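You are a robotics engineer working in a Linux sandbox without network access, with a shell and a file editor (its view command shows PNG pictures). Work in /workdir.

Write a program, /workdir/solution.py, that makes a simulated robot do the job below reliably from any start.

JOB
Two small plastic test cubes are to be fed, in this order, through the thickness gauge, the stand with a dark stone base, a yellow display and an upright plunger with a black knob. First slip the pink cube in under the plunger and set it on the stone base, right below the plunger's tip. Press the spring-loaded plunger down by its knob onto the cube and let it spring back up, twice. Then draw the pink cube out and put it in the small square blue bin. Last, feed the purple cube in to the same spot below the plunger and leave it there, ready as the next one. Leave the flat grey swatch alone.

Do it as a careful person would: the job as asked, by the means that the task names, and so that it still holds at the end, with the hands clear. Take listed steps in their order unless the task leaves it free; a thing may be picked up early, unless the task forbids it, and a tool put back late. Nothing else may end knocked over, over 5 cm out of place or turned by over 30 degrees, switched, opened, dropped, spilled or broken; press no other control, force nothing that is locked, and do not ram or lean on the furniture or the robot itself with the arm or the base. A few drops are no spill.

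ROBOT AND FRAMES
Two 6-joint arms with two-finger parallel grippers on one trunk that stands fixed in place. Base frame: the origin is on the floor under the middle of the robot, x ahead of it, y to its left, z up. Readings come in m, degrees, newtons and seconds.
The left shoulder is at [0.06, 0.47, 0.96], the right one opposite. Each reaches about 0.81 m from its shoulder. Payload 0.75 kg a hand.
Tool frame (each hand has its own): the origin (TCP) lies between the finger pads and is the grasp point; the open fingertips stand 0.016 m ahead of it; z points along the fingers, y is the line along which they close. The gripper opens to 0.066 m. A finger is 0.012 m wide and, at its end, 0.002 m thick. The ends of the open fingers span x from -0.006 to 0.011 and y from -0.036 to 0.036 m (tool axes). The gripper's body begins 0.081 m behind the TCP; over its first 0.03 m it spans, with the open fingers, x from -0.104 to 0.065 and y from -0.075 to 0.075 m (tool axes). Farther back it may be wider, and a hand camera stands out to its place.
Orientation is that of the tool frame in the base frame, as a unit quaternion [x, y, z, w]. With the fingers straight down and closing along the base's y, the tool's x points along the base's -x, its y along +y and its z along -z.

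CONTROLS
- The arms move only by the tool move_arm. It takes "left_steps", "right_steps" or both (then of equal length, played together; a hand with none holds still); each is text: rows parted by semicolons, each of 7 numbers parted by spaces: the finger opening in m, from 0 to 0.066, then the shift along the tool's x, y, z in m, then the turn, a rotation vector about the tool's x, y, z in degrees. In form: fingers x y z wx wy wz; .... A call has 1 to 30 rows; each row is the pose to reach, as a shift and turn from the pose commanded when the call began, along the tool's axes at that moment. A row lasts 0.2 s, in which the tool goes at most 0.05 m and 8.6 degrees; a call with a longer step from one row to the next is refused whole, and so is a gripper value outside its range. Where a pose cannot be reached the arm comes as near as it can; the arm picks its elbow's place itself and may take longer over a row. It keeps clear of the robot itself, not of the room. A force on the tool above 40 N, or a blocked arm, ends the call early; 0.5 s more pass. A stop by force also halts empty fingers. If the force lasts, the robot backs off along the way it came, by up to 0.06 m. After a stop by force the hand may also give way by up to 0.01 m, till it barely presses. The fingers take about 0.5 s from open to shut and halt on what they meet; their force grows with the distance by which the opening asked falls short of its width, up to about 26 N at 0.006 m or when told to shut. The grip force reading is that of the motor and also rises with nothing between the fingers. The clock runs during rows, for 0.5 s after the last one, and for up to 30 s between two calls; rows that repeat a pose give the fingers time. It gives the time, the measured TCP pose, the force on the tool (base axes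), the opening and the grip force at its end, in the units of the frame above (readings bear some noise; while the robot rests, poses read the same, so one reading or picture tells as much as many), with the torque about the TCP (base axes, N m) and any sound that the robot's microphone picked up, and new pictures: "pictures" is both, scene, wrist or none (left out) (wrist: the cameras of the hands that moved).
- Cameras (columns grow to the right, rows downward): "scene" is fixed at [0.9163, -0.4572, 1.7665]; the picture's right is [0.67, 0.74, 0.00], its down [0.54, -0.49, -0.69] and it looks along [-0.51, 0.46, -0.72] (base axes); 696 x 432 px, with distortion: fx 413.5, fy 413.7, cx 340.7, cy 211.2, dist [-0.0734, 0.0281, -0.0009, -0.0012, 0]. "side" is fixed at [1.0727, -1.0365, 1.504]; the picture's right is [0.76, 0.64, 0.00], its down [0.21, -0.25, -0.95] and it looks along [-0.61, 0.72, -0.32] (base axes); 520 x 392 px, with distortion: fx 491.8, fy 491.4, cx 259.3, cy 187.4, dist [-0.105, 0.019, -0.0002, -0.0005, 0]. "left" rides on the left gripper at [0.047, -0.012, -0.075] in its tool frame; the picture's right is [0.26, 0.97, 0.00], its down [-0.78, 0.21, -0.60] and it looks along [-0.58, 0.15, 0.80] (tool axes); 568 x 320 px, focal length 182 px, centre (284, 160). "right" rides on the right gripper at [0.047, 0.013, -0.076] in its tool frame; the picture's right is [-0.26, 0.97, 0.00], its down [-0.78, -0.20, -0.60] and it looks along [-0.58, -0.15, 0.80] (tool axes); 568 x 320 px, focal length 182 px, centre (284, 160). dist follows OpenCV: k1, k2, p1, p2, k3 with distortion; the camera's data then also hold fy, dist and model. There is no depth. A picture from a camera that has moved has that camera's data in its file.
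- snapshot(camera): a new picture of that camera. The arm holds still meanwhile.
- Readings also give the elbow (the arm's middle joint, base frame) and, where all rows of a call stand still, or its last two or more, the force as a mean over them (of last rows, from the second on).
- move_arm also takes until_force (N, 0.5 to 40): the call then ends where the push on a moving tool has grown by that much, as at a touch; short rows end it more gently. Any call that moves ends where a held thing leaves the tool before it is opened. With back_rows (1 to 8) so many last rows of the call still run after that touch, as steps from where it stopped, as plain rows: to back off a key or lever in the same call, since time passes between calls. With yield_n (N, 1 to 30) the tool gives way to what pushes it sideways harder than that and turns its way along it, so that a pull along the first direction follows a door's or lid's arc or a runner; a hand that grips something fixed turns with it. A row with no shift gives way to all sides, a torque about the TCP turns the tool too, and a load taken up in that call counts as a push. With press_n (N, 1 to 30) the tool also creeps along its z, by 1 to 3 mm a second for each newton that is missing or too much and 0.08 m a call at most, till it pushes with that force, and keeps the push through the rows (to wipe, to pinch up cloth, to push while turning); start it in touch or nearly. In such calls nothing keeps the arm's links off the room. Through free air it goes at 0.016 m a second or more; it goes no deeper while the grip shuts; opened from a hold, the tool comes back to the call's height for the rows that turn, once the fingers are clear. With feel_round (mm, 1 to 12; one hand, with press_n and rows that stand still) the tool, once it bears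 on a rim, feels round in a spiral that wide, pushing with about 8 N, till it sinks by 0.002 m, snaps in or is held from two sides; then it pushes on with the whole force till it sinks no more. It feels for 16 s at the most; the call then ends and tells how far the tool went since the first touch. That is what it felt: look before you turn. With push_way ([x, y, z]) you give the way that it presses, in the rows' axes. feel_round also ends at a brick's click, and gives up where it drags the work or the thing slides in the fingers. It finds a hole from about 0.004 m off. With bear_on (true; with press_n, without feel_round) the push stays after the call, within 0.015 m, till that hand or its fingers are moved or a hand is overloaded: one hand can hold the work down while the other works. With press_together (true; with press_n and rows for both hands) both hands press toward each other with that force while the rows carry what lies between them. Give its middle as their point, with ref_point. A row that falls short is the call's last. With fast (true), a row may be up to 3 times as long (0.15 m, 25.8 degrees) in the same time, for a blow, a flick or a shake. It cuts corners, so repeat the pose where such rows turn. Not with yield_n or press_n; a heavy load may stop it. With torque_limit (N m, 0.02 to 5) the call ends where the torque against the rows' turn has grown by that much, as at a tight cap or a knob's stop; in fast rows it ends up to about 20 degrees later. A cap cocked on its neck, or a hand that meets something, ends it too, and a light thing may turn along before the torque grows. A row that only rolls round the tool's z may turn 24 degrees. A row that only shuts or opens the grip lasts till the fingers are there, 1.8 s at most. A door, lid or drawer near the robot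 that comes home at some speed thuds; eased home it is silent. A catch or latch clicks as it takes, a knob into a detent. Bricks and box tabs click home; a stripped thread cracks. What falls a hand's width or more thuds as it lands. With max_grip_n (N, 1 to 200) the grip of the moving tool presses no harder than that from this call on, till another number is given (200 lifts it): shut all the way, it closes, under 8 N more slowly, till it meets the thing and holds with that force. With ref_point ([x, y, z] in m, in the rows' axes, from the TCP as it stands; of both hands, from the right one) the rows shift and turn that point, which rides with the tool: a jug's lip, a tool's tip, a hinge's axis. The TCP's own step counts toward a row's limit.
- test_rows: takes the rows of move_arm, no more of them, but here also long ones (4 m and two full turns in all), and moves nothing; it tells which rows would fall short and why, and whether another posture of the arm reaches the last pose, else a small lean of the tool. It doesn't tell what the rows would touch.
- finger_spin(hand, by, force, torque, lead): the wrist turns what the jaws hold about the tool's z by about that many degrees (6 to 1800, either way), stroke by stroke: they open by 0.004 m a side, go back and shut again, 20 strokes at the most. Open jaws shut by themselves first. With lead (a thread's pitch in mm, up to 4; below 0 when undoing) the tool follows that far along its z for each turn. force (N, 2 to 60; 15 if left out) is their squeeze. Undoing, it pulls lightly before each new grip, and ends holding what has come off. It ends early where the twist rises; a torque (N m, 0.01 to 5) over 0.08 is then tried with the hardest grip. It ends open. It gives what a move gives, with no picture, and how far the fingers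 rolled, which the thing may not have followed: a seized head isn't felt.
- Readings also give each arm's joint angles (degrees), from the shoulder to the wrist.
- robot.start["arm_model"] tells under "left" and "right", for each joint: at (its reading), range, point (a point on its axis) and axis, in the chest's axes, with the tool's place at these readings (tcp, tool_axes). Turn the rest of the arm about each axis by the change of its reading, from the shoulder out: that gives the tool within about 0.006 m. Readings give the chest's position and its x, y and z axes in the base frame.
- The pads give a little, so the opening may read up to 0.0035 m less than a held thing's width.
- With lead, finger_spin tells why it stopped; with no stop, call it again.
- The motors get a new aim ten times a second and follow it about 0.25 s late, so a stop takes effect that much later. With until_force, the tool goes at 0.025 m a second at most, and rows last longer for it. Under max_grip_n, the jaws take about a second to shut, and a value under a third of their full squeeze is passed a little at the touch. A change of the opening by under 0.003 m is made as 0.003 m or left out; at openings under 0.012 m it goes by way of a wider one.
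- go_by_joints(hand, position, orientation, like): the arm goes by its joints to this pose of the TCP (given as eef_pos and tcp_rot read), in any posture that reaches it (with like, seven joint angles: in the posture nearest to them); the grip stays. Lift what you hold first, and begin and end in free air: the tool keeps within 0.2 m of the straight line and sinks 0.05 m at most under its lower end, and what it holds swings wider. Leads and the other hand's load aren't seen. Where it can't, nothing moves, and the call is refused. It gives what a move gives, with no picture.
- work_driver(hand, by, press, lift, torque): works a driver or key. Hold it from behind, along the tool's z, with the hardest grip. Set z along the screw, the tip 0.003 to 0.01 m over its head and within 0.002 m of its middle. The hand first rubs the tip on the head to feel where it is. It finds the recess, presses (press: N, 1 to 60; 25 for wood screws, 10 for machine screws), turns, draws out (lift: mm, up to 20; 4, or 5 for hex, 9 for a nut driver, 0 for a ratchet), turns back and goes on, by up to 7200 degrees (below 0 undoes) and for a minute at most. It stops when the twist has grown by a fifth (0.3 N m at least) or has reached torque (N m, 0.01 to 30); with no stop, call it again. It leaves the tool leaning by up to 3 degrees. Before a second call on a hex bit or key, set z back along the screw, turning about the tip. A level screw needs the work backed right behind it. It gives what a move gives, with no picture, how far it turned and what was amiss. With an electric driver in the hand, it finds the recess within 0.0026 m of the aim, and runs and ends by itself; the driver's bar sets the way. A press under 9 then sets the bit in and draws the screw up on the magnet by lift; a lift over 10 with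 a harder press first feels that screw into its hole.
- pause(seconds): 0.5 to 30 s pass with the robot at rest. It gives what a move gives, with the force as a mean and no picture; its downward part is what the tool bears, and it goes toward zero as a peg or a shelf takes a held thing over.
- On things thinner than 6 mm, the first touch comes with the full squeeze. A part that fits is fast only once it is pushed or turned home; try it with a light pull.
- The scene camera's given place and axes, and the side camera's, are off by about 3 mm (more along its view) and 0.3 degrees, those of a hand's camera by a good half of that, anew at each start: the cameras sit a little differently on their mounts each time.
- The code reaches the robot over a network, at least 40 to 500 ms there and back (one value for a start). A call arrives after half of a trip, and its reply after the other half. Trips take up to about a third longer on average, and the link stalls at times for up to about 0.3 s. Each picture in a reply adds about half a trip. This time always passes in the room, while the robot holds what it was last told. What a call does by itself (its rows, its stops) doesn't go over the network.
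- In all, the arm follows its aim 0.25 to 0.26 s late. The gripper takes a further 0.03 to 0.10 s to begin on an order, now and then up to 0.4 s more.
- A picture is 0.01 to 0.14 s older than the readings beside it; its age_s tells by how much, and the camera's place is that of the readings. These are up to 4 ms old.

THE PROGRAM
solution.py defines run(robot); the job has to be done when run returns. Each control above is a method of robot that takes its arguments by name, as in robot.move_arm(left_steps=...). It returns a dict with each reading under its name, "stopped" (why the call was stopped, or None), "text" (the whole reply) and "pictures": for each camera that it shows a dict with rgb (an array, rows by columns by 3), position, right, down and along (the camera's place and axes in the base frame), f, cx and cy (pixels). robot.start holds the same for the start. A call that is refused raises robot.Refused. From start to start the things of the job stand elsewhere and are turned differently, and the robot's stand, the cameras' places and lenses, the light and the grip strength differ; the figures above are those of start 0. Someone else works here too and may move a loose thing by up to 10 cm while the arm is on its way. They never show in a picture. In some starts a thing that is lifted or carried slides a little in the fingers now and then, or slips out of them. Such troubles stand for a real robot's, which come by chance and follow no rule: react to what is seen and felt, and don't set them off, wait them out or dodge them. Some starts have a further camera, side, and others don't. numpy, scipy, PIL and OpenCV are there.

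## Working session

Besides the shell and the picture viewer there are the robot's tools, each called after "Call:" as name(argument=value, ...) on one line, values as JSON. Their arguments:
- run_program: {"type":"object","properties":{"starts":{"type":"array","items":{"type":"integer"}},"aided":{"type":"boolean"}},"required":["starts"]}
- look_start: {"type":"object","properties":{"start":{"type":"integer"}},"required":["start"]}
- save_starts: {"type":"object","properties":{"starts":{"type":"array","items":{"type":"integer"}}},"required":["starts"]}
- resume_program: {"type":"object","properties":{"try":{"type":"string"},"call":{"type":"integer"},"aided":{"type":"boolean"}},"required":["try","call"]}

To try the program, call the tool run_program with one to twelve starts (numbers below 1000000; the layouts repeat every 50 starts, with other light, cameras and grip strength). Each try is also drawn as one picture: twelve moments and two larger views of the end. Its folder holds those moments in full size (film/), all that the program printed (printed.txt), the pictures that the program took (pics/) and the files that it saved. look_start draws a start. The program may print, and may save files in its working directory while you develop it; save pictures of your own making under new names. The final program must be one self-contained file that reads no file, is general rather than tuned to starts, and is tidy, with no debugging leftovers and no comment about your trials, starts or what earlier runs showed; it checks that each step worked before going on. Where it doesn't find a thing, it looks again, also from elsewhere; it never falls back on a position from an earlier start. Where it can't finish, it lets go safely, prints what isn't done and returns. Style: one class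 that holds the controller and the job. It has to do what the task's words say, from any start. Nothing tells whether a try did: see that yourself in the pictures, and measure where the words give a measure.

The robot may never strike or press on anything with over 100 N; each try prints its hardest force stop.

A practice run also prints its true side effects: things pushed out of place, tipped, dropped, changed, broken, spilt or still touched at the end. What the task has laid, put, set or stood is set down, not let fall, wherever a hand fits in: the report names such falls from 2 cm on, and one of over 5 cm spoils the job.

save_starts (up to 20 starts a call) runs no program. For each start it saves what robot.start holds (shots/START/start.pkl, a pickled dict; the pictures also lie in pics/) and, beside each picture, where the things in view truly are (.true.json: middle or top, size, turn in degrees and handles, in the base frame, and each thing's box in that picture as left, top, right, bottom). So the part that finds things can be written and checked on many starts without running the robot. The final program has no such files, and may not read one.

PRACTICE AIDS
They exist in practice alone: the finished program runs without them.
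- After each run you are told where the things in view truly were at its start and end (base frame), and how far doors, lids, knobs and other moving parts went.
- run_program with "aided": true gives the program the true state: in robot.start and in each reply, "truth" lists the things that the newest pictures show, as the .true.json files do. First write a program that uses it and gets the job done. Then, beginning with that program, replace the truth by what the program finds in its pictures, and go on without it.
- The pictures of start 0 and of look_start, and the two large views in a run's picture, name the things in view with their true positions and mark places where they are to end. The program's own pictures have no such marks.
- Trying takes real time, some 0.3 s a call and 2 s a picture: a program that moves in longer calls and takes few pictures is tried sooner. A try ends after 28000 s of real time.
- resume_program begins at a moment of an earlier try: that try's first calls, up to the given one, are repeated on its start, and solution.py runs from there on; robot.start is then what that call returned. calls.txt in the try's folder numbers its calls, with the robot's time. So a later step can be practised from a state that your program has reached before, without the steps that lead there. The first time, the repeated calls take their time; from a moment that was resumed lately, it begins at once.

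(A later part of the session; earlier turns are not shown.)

```bash
cd /workdir && sed -n 1,420p p_job.py
```

```text
# --------------------------------------------------------------------- job

CUBES = ("pink", "purple")
WORK_MIDDLE = np.array([0.45, 0.0, BENCH])
# Room that is left to the other things on the bench: beside the gauge, behind it, and tall ones.
KEEP_OUT = (([-0.07, 0.06, -0.1], [0.2, 0.3, -0.016]),
            ([0.195, -0.14, -0.1], [0.6, 0.3, 0.036]),
            ([0.27, 0.07, -0.1], [0.6, 0.6, 0.18]),
            ([0.18, 0.16, -0.1], [0.6, 0.6, 0.18]),
            ([0.09, 0.25, -0.1], [0.6, 0.6, 0.18]))
GRIP_POINT = np.array([0.005, 0.0, 0.0095])
PRESS_POINT = np.array([0.0085, 0.0, 0.0135])
WIDE, AJAR, LOOSE, SHUT = 0.066, 0.042, 0.032, 0.0
ON_SPOT = 0.004


class GaugeJob:
    """Controller and job. A step that goes wrong raises RuntimeError and is tried anew."""

    def __init__(self, robot):
        self.robot, self.reading = robot, robot.start
        self.arms = {hand: arm_geometry(robot.start, hand) for hand in HANDS}
        for index, (hand, arm) in enumerate(self.arms.items()):
            arm.command = self.read_pose(hand)
            arm.camera = np.linalg.inv(arm.command) @ make_view(robot.start["pictures"][hand]).pose
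            arm.aim = inverse(arm, arm.command)
            arm.park = arm.aim - [np.sign(arm.shoulder[1]) * 20 * DEG, 0, 0, 0, 0, 0]
            arm.opening = robot.start[hand + "_gripper_width"]
            arm.lag, arm.rising = USUAL_LAG.copy(), np.ones(6, bool)
            arm.errors = np.zeros(9)  # offsets of the joints, then of the camera on its mount
            arm.states = slice(6 + 9 * index, 15 + 9 * index)
            arm.cube, arm.held, arm.used, arm.parked = None, None, False, True
        self.cov = np.diag(np.r_[np.zeros(6), 2 * ([0.8 * DEG, DEG, 1.2 * DEG, 2.5 * DEG, 2.5 * DEG, 5 * DEG]
                                                   + [0.002] * 3)] ** 2)
        self.things, self.doubts, self.surroundings = {}, {}, None

    # ---- where the hands are

    def read_pose(self, hand):
        return frame(Rotation.from_quat(self.reading[hand + "_tcp_rot"]).as_matrix(),
                     self.reading[hand + "_eef_pos"])

    def joints(self, hand):
        """True joint angles, as far as they are known."""
        arm = self.arms[hand]
        return inverse(arm, self.read_pose(hand)) + arm.errors[:6]

    def tool(self, hand):
        return forward(self.arms[hand], self.joints(hand))[0]

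    # ---- moving

    def send(self, hand, aims, rest=1):
        """Play commanded joint angles as rows, then hold the last for `rest` rows."""
        arm, rows, last = self.arms[hand], [], self.arms[hand].aim
        for aim in aims:
            step = step_between(*forward(arm, np.array([last, aim]))[0])
            count = int(max(np.linalg.norm(step[:3]) / 0.04, np.linalg.norm(step[3:]) / (7 * DEG),
                            np.abs(aim - last).max() / (10 * DEG))) + 1
            rows += list(np.linspace(last, aim, count + 1)[1:])
            last = aim
        rows += [last] * rest
        for first in range(0, len(rows), 30):
            part = np.array(rows[first:first + 30])
            poses = forward(arm, part)[0]
            steps = [step_between(arm.command, pose) for pose in poses]
            text = "; ".join(" ".join(f"{value:.6f}" for value in (arm.opening, *step[:3], *step[3:] / DEG))
                             for step in steps)
            self.reading = self.robot.move_arm(**{hand + "_steps": text})
            arm.command, arm.aim = poses[-1], part[-1]
            if self.reading["stopped"]:
                arm.command = self.read_pose(hand)
                arm.aim = inverse(arm, arm.command)
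            if arm.held is not None and self.reading[hand + "_gripper_width"] < 0.6 * CUBE:
                self.things.pop(arm.cube, None)
                name, arm.cube, arm.held = arm.cube, None, None
                raise RuntimeError(f"the {name} cube slipped out of the fingers")
            if self.reading["stopped"]:
                raise RuntimeError(self.reading["stopped"])

    def follow(self, hand, path):
        """Go through true joint angles, leading each joint by its friction."""
        arm, aims = self.arms[hand], []
        start = last = self.joints(hand)
        aim, moved = arm.aim, np.zeros(6, bool)
        for joints in path:
            moving = np.abs(joints - last) * LEVERS > 0.0003
            arm.rising = np.where(moving, joints > last, arm.rising)
            last, moved = np.where(moving, joints, last), moved | moving
            aim = np.where(moved, joints - arm.errors[:6] + np.where(arm.rising, arm.lag[1], arm.lag[0]), aim)
            aims.append(aim)
        self.send(hand, aims)
        lag = arm.aim - (self.joints(hand) - arm.errors[:6])
        for joint in np.flatnonzero(moved):
            way = int(arm.rising[joint])
            arm.lag[way, joint] = USUAL_LAG[way, joint] + np.clip(
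                lag[joint] - USUAL_LAG[way, joint], -LAG_RANGE[joint], LAG_RANGE[joint])

    def glide(self, hand, *poses, pace=0.008):
        """Take the tool along straight lines through the poses."""
        last, line = self.tool(hand), []
        for pose in poses:
            step = step_between(last, pose)
            count = int(max(np.linalg.norm(step[:3]), 0.15 * np.linalg.norm(step[3:])) / pace) + 1
            line += [nudged(last, step * share) for share in np.linspace(0, 1, count + 1)[1:]]
            last = pose
        self.follow(hand, inverse(self.arms[hand], np.array(line)))

    def settle(self, hand, pose, tolerance=0.001):
        """Glide to a pose and correct until the tool rests there."""
        for _ in range(5):
            self.glide(hand, pose)
            miss = np.linalg.norm(self.tool(hand)[:3, 3] - pose[:3, 3])
            if miss < tolerance:
                return
        if miss > tolerance + 0.004:
            raise RuntimeError(f"the {hand} hand stays {miss * 1000:.0f} mm off its aim")

    def set_fingers(self, hand, opening):
        if opening != self.arms[hand].opening:
            self.arms[hand].opening = opening
            self.send(hand, [], rest=4)

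    def obstacles(self, ignore):
        """(pose, box, whether things are set on it) for all that the arm has to keep off."""
        found = [(frame(), ([-2, -2, 0], [2, 2, BENCH]), True)]
        if "gauge" in self.things:
            found += [(self.things["gauge"], box, part == "stone")
                      for part, box in GAUGE_PARTS.items() if part not in ignore]
            found += [(self.surroundings, box, False) for box in KEEP_OUT]
        else:
            found.append((frame(position=WORK_MIDDLE), ([-0.1, -0.25, 0], [0.4, 0.25, 0.3]), False))
        if "bin" in self.things:
            found += [(self.things["bin"], box, False) for box in bin_walls()]
        carried = [arm.cube for arm in self.arms.values()]
        return found + [(self.things[name], CUBE_BOX, False) for name in CUBES
                        if name in self.things and name not in ignore and name not in carried]

    def clearance(self, hand, joints, opening, held=None, ignore=(), landing=False):
        """Least distance of the arm from the things, for each row of joint angles.

        With `landing`, the fingertips and the cube may come close to the bench and the stone.
        """
        arm = self.arms[hand]
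        pose, elbow, wrist = forward(arm, joints)
        shell = hand_points(opening, held)
        share = np.linspace(0, 1, 11)[:, None]
        links = np.concatenate([wrist[:, None] + share * (elbow - wrist)[:, None],
                                elbow[:, None] + share[1:6] * (arm.shoulder - elbow)[:, None],
                                (wrist + 0.03 * pose[:, :3, 2])[:, None]], axis=1)
        points = np.concatenate([placed(pose, shell), links], axis=1)
        radius = np.r_[np.zeros(len(shell)), np.full(links.shape[1], 0.03)]
        tips = np.r_[shell[:, 2] > -0.025, np.zeros(links.shape[1], bool)]
        return np.min([(box_distance(local(place, points), box) - radius
                        + 0.02 * tips * (support and landing)).min(axis=1)
                       for place, box, support in self.obstacles(ignore)], axis=0)

    def choose(self, hands, ways, costs, opening, held=None, ignore=(), wanted=0.012, least=0.003):
        """The best hand and way. `ways` holds, for each choice, the tool poses that it passes."""
        best = (np.inf, None, None)
        for hand in hands:
            arm = self.arms[hand]
            joints = inverse(arm, ways)
            usable = np.flatnonzero(((joints > JOINTS_LOW) & (joints < JOINTS_HIGH)).all(axis=(1, 2)))
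            joints = joints[usable]
            total = (costs[usable] + 0.8 * arm.parked + 0.3 * (hand != HANDS[0])
                     + np.abs(joints[:, 0] - self.joints(hand)) @ [0.3, 0.3, 0.3, 0.2, 0.2, 0.1]
                     + 0.12 * (24 - joints[..., 4].min(axis=1) / DEG).clip(0)
                     + 0.06 * (62 - joints[..., 2].min(axis=1) / DEG).clip(0))
            order = np.argsort(total)
            for batch in (order[k:k + 40] for k in range(0, len(order), 40)):
                if total[batch[0]] >= best[0]:
                    break
                room = self.clearance(hand, joints[batch].reshape(-1, 6), opening, held, ignore, True)
                room = room.reshape(len(batch), -1).min(axis=1)
                final = np.where(room < least, np.inf, total[batch] + 500 * (wanted - room).clip(0))
                if final.min() < best[0]:
                    best = (final.min(), hand, usable[batch[final.argmin()]])
        if best[1] is None:
            raise RuntimeError("no clear way for the hand")
        return best[1], best[2]

    def travel(self, hand, goal):
        """Go to a pose by the lowest of several arcs that keeps clear of everything."""
        arm = self.arms[hand]
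        if arm.parked:
            self.unpark(hand)
        start, end = self.joints(hand), inverse(arm, goal)
        share = np.linspace(0, 1, 41)[:, None]
        opening = max(arm.opening, self.reading[hand + "_gripper_width"])
        ends = self.clearance(hand, np.array([start, end]), opening, arm.held)
        needed = np.minimum(0.025, np.minimum(0.7 * ends[0] + 0.08 * share, 0.7 * ends[1] + 0.08 * (1 - share)))
        best = (np.inf, None, 0.0)
        for lift, draw, ramp in product((0, 0.025, 0.05, 0.09, 0.14, 0.2), (0, 0.05, 0.1), (0.5, 0.25)):
            cost = lift + 0.8 * draw + 0.03 * (ramp < 0.5)
            if cost >= best[0]:
                continue
            bump = np.sin(np.pi / 2 * np.minimum(np.minimum(share, 1 - share) / ramp, 1))
            progress = share if ramp == 0.5 else np.clip((share - 0.15) / 0.7, 0, 1)
            poses = forward(arm, start + progress * (end - start))[0]
            line = poses[0, :3, 3] + progress * (poses[-1, :3, 3] - poses[0, :3, 3])
            inward = unit((arm.shoulder - line) * [1, 1, 0])
            path = inverse(arm, frame(poses[:, :3, :3], line + bump * (lift * UP + draw * inward)))
            if (path[:, 4].min() < min(9 * DEG, start[4] - DEG) or path[:, 2].max() > 165 * DEG
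                    or np.abs(path[:, 3:]).max() > 173 * DEG or np.abs(np.diff(path, axis=0)).max() > 30 * DEG):
                continue
            room = self.clearance(hand, path, opening, arm.held)
            cost += 25 * max((needed[:, 0] - room).max(), 0)
            if cost < best[0]:
                best = (cost, path, room.min())
        if best[1] is None or best[2] < min(0.002, ends.min() - 0.002):
            raise RuntimeError("no clear path for the arm")
        self.follow(hand, self.paced(arm, best[1]))

    @staticmethod
    def paced(arm, path):
        """A joint path resampled into rows of even, moderate speed."""
        moves = np.linalg.norm(np.diff(forward(arm, path)[0][:, :3, 3], axis=0), axis=1)
        turns = np.abs(np.diff(path, axis=0)) / (np.array([3, 3, 4, 8, 5, 8]) * DEG)
        clock = np.r_[0, np.cumsum(np.maximum(moves / 0.025, turns.max(axis=1)) + 1e-6)]
        ticks = np.linspace(0, clock[-1], int(clock[-1]) + 2)[1:]
        return np.stack([np.interp(ticks, clock, joint) for joint in path.T], axis=1)

    def unpark(self, hand):
        """Bring an arm into the work space, once the other has left it."""
        for other in HANDS:
            self.park(other)
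        arm = self.arms[hand]
        if not arm.used:
            arm.command, arm.aim, arm.used = forward(arm, arm.park)[0], arm.park, True
            self.reading = self.robot.go_by_joints(
                hand=hand, position=arm.command[:3, 3].tolist(),
                orientation=Rotation.from_matrix(arm.command[:3, :3]).as_quat().tolist(),
                like=self.reading[hand + "_joint angles"])
        arm.parked = False

    def park(self, hand):
        arm = self.arms[hand]
        if not arm.parked:
            self.travel(hand, forward(arm, arm.park + arm.errors[:6])[0])
            arm.parked = True

    # ---- seeing

    def camera_pose(self, hand, joints_read, errors):
        arm = self.arms[hand]
        return shifted(forward(arm, joints_read + errors[:6])[0], 0.0) @ shifted(arm.camera, errors[6:])

    def set_gauge(self, pose, doubt):
        """Take up a new place of the gauge, which stands on the bench, nearly upright."""
        self.things["gauge"] = frame(turn(2, heading(pose)), np.r_[pose[:2, 3], BENCH + STONE_HEIGHT])
        self.cov[:6], self.cov[:, :6] = 0.0, 0.0
        self.cov[:6, :6] = np.diag(np.array([doubt, doubt, 0.0007, 0.6 * DEG, 1.2 * DEG, 3 * doubt]) ** 2)
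        if self.surroundings is None:
            self.surroundings = self.things["gauge"]

    def track_gauge(self, hand, view, joints_read):
        """Fit the gauge in a hand's picture; refine its pose and the arm's errors (Kalman filter)."""
        arm, gauge = self.arms[hand], self.things["gauge"]
        slopes = np.zeros((6, len(self.cov)))
        slopes[:, :6] = np.eye(6)
        slopes[:, arm.states] = np.stack([
            step_between(gauge, view.pose @ np.linalg.solve(
                self.camera_pose(hand, joints_read, arm.errors + 1e-6 * way), gauge)) / 1e-6
            for way in np.eye(9)], axis=1)
        expected = slopes @ self.cov @ slopes.T + np.diag([0.0004] * 3 + [0.1 * DEG] * 3) ** 2
        found = fit(view, "gauge", gauge, 2 * expected)
        if not found or found.share < 0.15 or found.score < 0.6:
            return False
        noise = np.linalg.inv(found.information / 2 + np.eye(6)) + np.diag([0.0004] * 3 + [0.1 * DEG] * 3) ** 2
        change = np.linalg.solve(found.information + 1e-3 * np.eye(6),
                                 (found.information + np.linalg.inv(2 * expected)) @ step_between(gauge, found.pose))
        gain = self.cov @ slopes.T @ np.linalg.inv(slopes @ self.cov @ slopes.T + noise)
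        update = gain @ change
        self.cov -= gain @ slopes @ self.cov
        self.cov = (self.cov + self.cov.T) / 2
        self.things["gauge"] = nudged(gauge, update[:6])
        for other in self.arms.values():
            other.errors += update[other.states]
        view.pose = self.camera_pose(hand, joints_read, arm.errors)
        return True

    def look(self, camera):
        """Take a picture, bring all things in it up to date and give the names of those seen."""
        view, seen = make_view(self.robot.snapshot(camera=camera)["pictures"][camera]), set()
        self.view = view
        if camera not in HANDS:
            return self.spot(view, seen, (0.004, 0.3 * DEG), 0.008)
        arm = self.arms[camera]
        joints_read = inverse(arm, view.pose @ np.linalg.inv(arm.camera))
        view.pose = self.camera_pose(camera, joints_read, arm.errors)
        mount = shifted(arm.camera, arm.errors[6:])
        for piece in finger_corners(self.reading[camera + "_gripper_width"]):
            blind_out(view, placed(view.pose @ np.linalg.inv(mount), piece))
        if arm.held is not None:
            if self.track_held(arm, view, view.pose @ np.linalg.inv(mount)):
                seen.add(arm.cube)
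            blind_out(view, placed(view.pose @ np.linalg.inv(mount) @ arm.held, skin(CUBE_BOX, CUBE)))
        drift = np.r_[np.array([0.05, 0.07, 0.07, 0.15, 0.15, 0.2]) * DEG, [0.0002] * 3]
        self.cov[arm.states, arm.states] += np.diag(drift ** 2)
        if "gauge" in self.things and self.track_gauge(camera, view, joints_read):
            seen.add("gauge")
        tilt = np.sqrt(self.cov[arm.states, arm.states][:6, :6].diagonal()[3:].max())
        if "gauge" not in seen:
            found = search(view, "gauge", BENCH, WORK_MIDDLE, 0.5, (0.003 + 0.1 * tilt, tilt))
            if found:
                self.set_gauge(found.pose, 0.006 + 0.3 * tilt)
                if self.track_gauge(camera, view, joints_read):
                    seen.add("gauge")
        return self.spot(view, seen, (0.002, min(tilt, 0.5 * DEG) if "gauge" in seen else tilt), 0.001)

    def spot(self, view, seen, slack, doubt):
        """Look for the things that no hand holds, and note where they are."""
        if "gauge" not in self.things:
            found = search(view, "gauge", BENCH, WORK_MIDDLE, 0.5, slack)
            if found:
                self.set_gauge(found.pose, 0.007)
        gauge = self.things.get("gauge")
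        near = WORK_MIDDLE if gauge is None else gauge[:3, 3]
        carried = [arm.cube for arm in self.arms.values()]
        for name in ("bin", *CUBES):
            if name in carried:
                continue
            finds = [search(view, name, BENCH, near, 0.45, slack)]
            if name in CUBES and gauge is not None:
                on_stone = search(view, name, gauge[2, 3], near, 0.12, slack)
                if on_stone and box_distance(local(gauge, on_stone.pose[:3, 3]), GAUGE_PARTS["stone"]) < 0.7 * CUBE:
                    finds.append(on_stone)
            found = max(filter(None, finds), key=lambda find: find.merit, default=None)
            self.doubts[name] = 1.3 * self.doubts.get(name, 1.0)
            if found:
                seen.add(name)
                new_doubt = doubt + (0.008 * np.linalg.norm(found.pose[:3, 3] - view.pose[:3, 3])) / found.share ** 2
                if (name not in self.things or new_doubt < self.doubts[name]
                        or np.linalg.norm((found.pose - self.things[name])[:3, 3]) > 3 * new_doubt):
                    self.things[name], self.doubts[name] = found.pose, new_doubt
        return seen

    def track_held(self, arm, view, tool):
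        """Measure how the cube sits between the fingers."""
        cov = np.diag(np.array([0.004, 0.0012, 0.004, 2 * DEG, 7 * DEG, 2 * DEG]) ** 2)
        finds = [fit(view, arm.cube, tool @ nudged(arm.held, np.r_[0, 0, 0, 0, tilt * DEG, 0]), cov, False, 500)
                 for tilt in (0, -15, 15, -30, 30)]
        found = max(filter(None, finds), key=lambda find: find.merit, default=None)
        if not found or found.score < 0.6:
            return False
        arm.held = np.linalg.inv(tool) @ found.pose
        return True

    def look_at(self, hands, target, side=0.0, pitch=58 * DEG, distance=0.24):
        """Bring a hand's camera to a clear view of a point, and look."""
        choices = np.array(list(product(np.arange(-120, 121, 10) * DEG, (0, 10 * DEG, 20 * DEG), (0, 0.05, 0.1))))
        rotations = pointing(choices[:, 0], pitch + choices[:, 1])
        for hand in hands:
            arm = self.arms[hand]
            sight = unit(np.array([-0.38, 0.0, 0.92]))
            ways = frame(rotations, target - rotations @ arm.camera[:3, 3]
                         - (distance + choices[:, 2:]) * (rotations @ sight))
            radial = np.arctan2(*(target - arm.shoulder)[1::-1])
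            costs = 3 * np.abs(choices[:, 0] - radial - side) + 2 * choices[:, 1] + 10 * choices[:, 2]
            try:
                _, index = self.choose([hand], ways[:, None], costs, WIDE, arm.held, wanted=0.04, least=0.025)
            except RuntimeError:
                continue
            if arm.held is None and self.clearance(hand, self.joints(hand)[None], WIDE)[0] > 0.01:
                arm.opening = WIDE
            self.travel(hand, ways[index])
            return self.look(hand)
        return set()

    def look_at_gauge(self, hand):
        """Look at the gauge from one side or another till it is seen."""
        for side in (0.0, 25 * DEG, -25 * DEG):
            seen = self.look_at([hand], placed(self.things["gauge"], [[-0.01, 0.0, 0.02]])[0], side)
            if "gauge" in seen:
                return seen
        self.things.pop("gauge")
        self.find("gauge")
        raise RuntimeError("the gauge was not where it had been")

    def find(self, name):
        """Look, from more and more places, for a thing whose place isn't known."""
        fixed = [camera for camera in self.robot.start["pictures"] if camera not in HANDS]
        for camera in fixed:
            if name not in self.things:
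                self.look(camera)
        middle = self.things["gauge"][:3, 3] if "gauge" in self.things else WORK_MIDDLE
        for hand, shift in product(HANDS, ((-0.06, -0.06), (0.05, -0.18), (-0.08, 0.1))):
            if name not in self.things:
                self.look_at([hand], np.r_[middle[:2] + shift, BENCH], pitch=75 * DEG, distance=0.3)
        if name not in self.things:
            for hand in HANDS:
                self.park(hand)
            for camera in fixed:
                self.look(camera)
        if name not in self.things:
            raise RuntimeError(f"the {name}{' cube' * (name in CUBES)} is nowhere to be seen")

    def calibrate(self, hand):
        """Make sure that an arm has measured its errors on the gauge before it goes close."""
        arm = self.arms[hand]
        if self.cov[arm.states, arm.states][5, 5] > (4 * DEG) ** 2:
            self.look_at_gauge(hand)
            for side in (30 * DEG, -30 * DEG):
                self.look_at([hand], placed(self.things["gauge"], [[-0.01, 0.0, 0.04]])[0], side, 50 * DEG, 0.22)

    # ---- cubes

    def on_gauge(self, name):
        """The cube's place in the gauge's frame if it rests on the stone, else None."""
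        place = local(self.things["gauge"], self.things[name][:3, 3])
        return place if place[2] > -0.005 else None

    def grasp_way(self, hands, name):
        """Hand, and its poses before, near and at a cube."""
        cube, raised = self.things[name], self.on_gauge(name) is not None
        pitches = np.array([19, 22, 25, 30, 36, 45] if raised else [35, 39, 44, 50, 58]) * DEG
        face, skew, pitch = np.array(list(product(np.arange(4) * np.pi / 2, np.arange(-12, 13, 4) * DEG, pitches))).T
        grasp = holding_at(pointing(heading(cube) + face + skew, pitch), GRIP_POINT, cube[:3, 3])
        back = -level_ahead(grasp) + (0.2 if raised else 1.0) * UP
```

```bash
cd /workdir && sed -n '421,$p' p_job.py
```

```text
        ways = np.stack([shifted(grasp, reach * unit(back)) for reach in (0.075, 0.05, 0.028, 0.0)], axis=1)
        costs = 7 * np.abs(skew) + 6 * np.abs(pitch - pitches[1 if raised else 0])
        hand, index = self.choose(hands, ways, costs, AJAR, ignore=(name,))
        return hand, ways[index, [0, 2, 3]]

    def pick(self, hands, name):
        """Take a cube between the fingertips and lift it clear; gives the hand."""
        self.find(name)
        hand, _ = self.grasp_way(hands, name)
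        arm = self.arms[hand]
        self.calibrate(hand)
        self.set_fingers(hand, AJAR)
        for _ in range(4):
            far, near, grasp = self.grasp_way([hand], name)[1]
            self.travel(hand, far)
            if self.still_there(hand, name, 0.012):
                far, near, grasp = self.following(name, far, near, grasp)
                self.settle(hand, near, 0.003)
                if self.still_there(hand, name, 0.006):
                    break
                self.glide(hand, far)
        else:
            raise RuntimeError(f"the {name} cube doesn't stay in place")
        far, near, grasp = self.following(name, far, near, grasp)
        self.settle(hand, grasp, 0.0015)
        self.set_fingers(hand, SHUT)
        if not 0.7 * CUBE < self.reading[hand + "_gripper_width"] < 1.15 * CUBE:
            self.set_fingers(hand, AJAR)
            self.glide(hand, near, far)
            raise RuntimeError(f"the fingers didn't get a square hold of the {name} cube")
        tool = self.tool(hand)
        upright = turn(2, np.arctan2(tool[1, 2], tool[0, 2]))
        arm.held = np.linalg.inv(tool) @ frame(upright, self.things[name][:3, 3])
        arm.held[1, 3], arm.cube = 0.0, name
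        raised = self.on_gauge(name) is not None
        lifted = shifted(tool, (0.01 if raised else 0.03) * UP)
        self.glide(hand, *([lifted, far] if raised else [lifted]))
        return hand

    def still_there(self, hand, name, tolerance):
        """Look at a thing, and tell whether it is within `tolerance` of where it was thought to be."""
        self.before = self.things[name]
        self.doubts[name] = 1.0
        if name not in self.look(hand):
            self.things.pop(name)
            raise RuntimeError(f"the {name}{' cube' * (name in CUBES)} is no longer in sight")
        turned = (heading(self.things[name]) - heading(self.before) + np.pi / 4) % (np.pi / 2) - np.pi / 4
        return np.linalg.norm((self.things[name] - self.before)[:3, 3]) < tolerance and abs(turned) < 7 * DEG

    def following(self, name, *poses):
        """The poses, shifted by as much as the last look shifted the thing."""
        return [shifted(pose, (self.things[name] - self.before)[:3, 3]) for pose in poses]

    def resting_pose(self, rotation, held, spot):
        """Tool pose in which the held cube touches down so as to come to rest on `spot`."""
        corners = placed(held, skin(CUBE_BOX, CUBE)) @ np.swapaxes(rotation, -1, -2)
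        centre = rotation @ held[:3, 3]
        drop = centre[..., 2] - corners[..., 2].min(axis=-1)
        edge = np.take_along_axis(corners, np.argsort(corners[..., 2])[..., :2, None], axis=-2).mean(axis=-2)
        lean = (centre - edge) * [1, 1, 0]
        rock = unit(lean) * (CUBE / 2 - np.linalg.norm(lean, axis=-1, keepdims=True))
        return frame(rotation, spot - rock + drop[..., None] * UP - centre)

    def touch_down(self, hand, pose):
        """Lower the held cube from just above `pose` until the arm no longer sinks."""
        arm = self.arms[hand]
        self.glide(hand, shifted(pose, 0.001 * UP), pace=0.003)
        lag = arm.lag.copy()
        for _ in range(6):
            height = self.tool(hand)[2, 3]
            self.push(hand, shifted(pose, (height - pose[2, 3] - 0.003) * UP))
            now = self.tool(hand)[2, 3]
            if (height - now < 0.0008 and now < pose[2, 3] + 0.003) or now < pose[2, 3] - 0.006:
                break
        arm.lag = lag

    def push(self, hand, pose):
        """Move the command on by as much as the joints are short of a pose."""
        arm = self.arms[hand]
        self.send(hand, [arm.aim + inverse(arm, pose) - self.joints(hand)])

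    def let_go(self, hand, opening):
        arm = self.arms[hand]
        self.things[arm.cube] = self.tool(hand) @ arm.held
        self.doubts[arm.cube], arm.cube, arm.held = 1.0, None, None
        self.set_fingers(hand, opening)

    def feed(self, name):
        """Pick a cube up, slip it in under the plunger and set it down there."""
        hand = next((hand for hand in HANDS if self.arms[hand].cube == name), None) or self.pick(HANDS, name)
        arm = self.arms[hand]
        if name not in self.look(hand):
            raise RuntimeError(f"the {name} cube isn't seen in the fingers")
        turned, pitch = np.array(list(product(np.arange(-100, 101, 5) * DEG, np.arange(18, 33, 2) * DEG))).T
        rotations = pointing(heading(self.things["gauge"]) + turned, pitch)
        costs = 0.6 * np.abs(turned) + 4 * np.abs(pitch - 24 * DEG)

        def way(rotation):
            rest = self.resting_pose(rotation, arm.held, self.things["gauge"][:3, 3])
            return np.stack([shifted(rest, lift * UP - back * level_ahead(rest))
                             for back, lift in ((0.1, 0.02), (0.07, 0.017), (0.04, 0.013), (0, 0.008), (0, 0))], -3)

        for _ in range(3):
            rotation = rotations[self.choose([hand], way(rotations), costs, AJAR, arm.held)[1]]
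            self.travel(hand, way(rotation)[0])
            if self.gauge_in_place(hand, 0.008):
                self.glide(hand, way(rotation)[2])
                if self.gauge_in_place(hand, 0.004):
                    break
                self.glide(hand, way(rotation)[0])
        else:
            raise RuntimeError("the gauge doesn't stay in place")
        self.settle(hand, way(rotation)[3], 0.002)
        self.look(hand)
        poses = way(rotation)
        self.settle(hand, shifted(poses[4], 0.005 * UP))
        self.touch_down(hand, poses[4])
        self.let_go(hand, AJAR)
        self.glide(hand, poses[3], poses[2])
        self.glide(hand, poses[0])

    def gauge_in_place(self, hand, tolerance):
        before = self.things["gauge"]
        if "gauge" not in self.look(hand):
            self.look_at_gauge(hand)
            return False
        return np.linalg.norm((self.things["gauge"] - before)[:3, 3]) < tolerance

    def off_spot(self, name):
        """How far a cube is seen to rest from the spot below the plunger's tip."""
        hand = next((hand for hand in HANDS if not self.arms[hand].parked), HANDS[0])
        for side in (0.0, 25 * DEG, -25 * DEG):
            self.doubts[name] = 1.0
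            seen = self.look_at([hand], placed(self.things["gauge"], [[0.0, 0.0, 0.02]])[0], side, 50 * DEG, 0.19)
            if name in seen and "gauge" in seen:
                place = self.on_gauge(name)
                return np.inf if place is None else np.hypot(*place[:2])
        self.things.pop(name, None)
        return np.inf

    def place_under_plunger(self, name):
        self.feed(name)
        miss = self.off_spot(name)
        print(f"the {name} cube rests {miss * 1000:.1f} mm from the spot below the tip")
        if miss > ON_SPOT:
            raise RuntimeError(f"the {name} cube isn't right below the tip")

    # ---- plunger

    def press_way(self, hands):
        gauge = self.things["gauge"]
        turned, pitch = np.array(list(product(np.arange(-120, 121, 5) * DEG, np.array([17, 20, 24, 28]) * DEG))).T
        rotations = pointing(heading(gauge) + turned, pitch)
        stroke = PLUNGER_GAP - CUBE
        above, bottom = (holding_at(rotations, PRESS_POINT, placed(gauge, [[0, 0, KNOB_TOP + rise]])[0])
                         for rise in (0.014, -stroke))
        ways = np.stack([shifted(above, 0.01 * UP - 0.06 * level_ahead(above)), above, bottom], axis=1)
        costs = 0.2 * np.abs(turned) + 3 * np.abs(pitch - 22 * DEG)
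        hand, index = self.choose(hands, ways, costs, SHUT, ignore=("knob", "plunger"), wanted=0.02, least=0.008)
        return hand, ways[index]

    def press(self, hand, rotation):
        """Press the plunger down till it stops on the cube, then let it come back up."""
        arm, gauge, stroke = self.arms[hand], self.things["gauge"], PLUNGER_GAP - CUBE

        def at(depth):
            return holding_at(rotation, PRESS_POINT, placed(gauge, [[0, 0, KNOB_TOP - depth]])[0])

        def depth():
            return KNOB_TOP - local(gauge, placed(self.tool(hand), [PRESS_POINT]))[0, 2]

        self.settle(hand, at(-0.014), 0.003)
        self.settle(hand, at(-0.006), 0.0015)
        depths = [depth()]
        while len(depths) < 30 and depths[-1] < stroke + 0.012:
            self.push(hand, at(depths[-1] + 0.006))
            depths.append(depth())
            if len(depths) > 2 and depths[-1] > stroke - 0.006 and depths[-1] - depths[-3] < 0.002:
                break
        print("depths", np.round(np.array(depths) * 1000, 1), self.reading[hand + "_wrist_force"])
        self.glide(hand, at(-0.016), pace=0.006)
        if not stroke - 0.006 < depths[-1] < stroke + 0.012:
            raise RuntimeError("the plunger didn't come to a stop on the cube")

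    def measure(self):
        """Press the plunger onto the pink cube twice."""
        hand, _ = self.press_way(HANDS)
        self.calibrate(hand)
        far = self.press_way([hand])[1][0]
        self.travel(hand, far)
        self.look(hand)
        self.set_fingers(hand, SHUT)
        while self.presses < 2:
            self.press(hand, far[:3, :3])
            self.presses += 1
        self.glide(hand, far)
        print("after pressing", self.off_spot("pink"))

    # ---- bin

    def bin_way(self, hands, held):
        """Hand, its rotation, and the spot (bin frame) over which it lets the cube go."""
        tray = self.things["bin"]
        shifts = (-0.017, 0.0, 0.017)
        azimuth, pitch, x, y, lift = np.array(list(product(
            np.arange(-130, 131, 10) * DEG, np.array([25, 32, 39, 46, 53, 60, 70]) * DEG,
            shifts, shifts, (0.0, 0.008, 0.016, 0.026)))).T
        rotations, spots = pointing(azimuth, pitch), np.c_[x, y, BIN_WALL + lift]
        costs = 200 * lift + 15 * np.hypot(x, y) + 2 * np.abs(pitch - 50 * DEG)
        hand, index = self.choose(hands, self.bin_poses(rotations, held, spots), costs, LOOSE, held,
                                  ignore=("pink",), wanted=0.009, least=0.004)
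        return hand, rotations[index], spots[index]

    def bin_poses(self, rotation, held, spot):
        rest = holding_at(rotation, held[:3, 3], placed(self.things["bin"], np.atleast_2d(spot)).squeeze()
                          + 0.7 * CUBE * UP)
        return np.stack([shifted(rest, lift * UP - back * level_ahead(rest))
                         for back, lift in ((0.07, 0.075), (0.012, 0.05), (0.005, 0.022), (0, 0))], axis=-3)

    def discard(self):
        """Draw the pink cube out and set it down in the bin."""
        self.find("bin")
        hand = next((hand for hand in HANDS if self.arms[hand].cube == "pink"), None)
        if hand is None:
            hand = self.pick([self.bin_way(HANDS, frame(pointing(0, 22 * DEG).T, GRIP_POINT))[0]], "pink")
        arm = self.arms[hand]
        self.look(hand)
        for _ in range(4):
            _, rotation, spot = self.bin_way([hand], arm.held)
            self.travel(hand, self.bin_poses(rotation, arm.held, spot)[0])
            if self.still_there(hand, "bin", 0.008):
                break
        else:
            raise RuntimeError("the bin doesn't stay in place")
        poses = self.bin_poses(rotation, arm.held, spot)
        self.settle(hand, poses[1], 0.004)
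        self.settle(hand, poses[2], 0.002)
        rest = self.resting_pose(rotation, arm.held, placed(self.things["bin"], [spot])[0])
        rest[:2, 3] = poses[3][:2, 3]
        if spot[2] > BIN_WALL:
            self.settle(hand, rest, 0.003)
        else:
            self.touch_down(hand, rest)
        self.let_go(hand, LOOSE)
        self.glide(hand, *poses[2::-1])
        if not self.pink_in_bin():
            raise RuntimeError("the pink cube isn't seen in the bin")

    def pink_in_bin(self):
        """Look into the bin for the pink cube."""
        hands = sorted(HANDS, key=lambda hand: self.arms[hand].parked)
        for side in (0.0, 30 * DEG, -30 * DEG):
            self.look_at(hands, self.things["bin"][:3, 3], side, 70 * DEG, 0.2)
            tray, eye = self.things["bin"], self.view.pose[:3, 3]
            for pixel, _ in blobs(self.view, "pink"):
                way = ray(self.view, pixel)
                place = local(tray, eye + way * (tray[2, 3] + CUBE - eye[2]) / way[2])
                if np.abs(place[:2]).max() < BIN_HALF:
                    self.things.pop("pink", None)
                    return True
        self.things.pop("pink", None)
        return False

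    # ---- the whole job

    def run(self):
        self.presses = 0
        for camera, picture in self.robot.start["pictures"].items():
            if camera not in HANDS:
                self.spot(make_view(picture), set(), (0.004, 0.3 * DEG), 0.008)
        steps = [("set the pink cube under the plunger", lambda: self.place_under_plunger("pink")),
                 ("press the plunger twice", self.measure),
                 ("put the pink cube in the bin", self.discard),
                 ("set the purple cube under the plunger", lambda: self.place_under_plunger("purple"))]
        while steps:
            title, step = steps[0]
            for _ in range(5):
                try:
                    self.find("gauge")
                    step()
                    break
                except RuntimeError as trouble:
                    print(f"{title}: {trouble}")
            else:
                break
            print("done:", steps.pop(0)[0])
        for hand in HANDS:
            self.park(hand)
        for title, _ in steps:
            print("not done:", title)


def run(robot):
    GaugeJob(robot).run()
```

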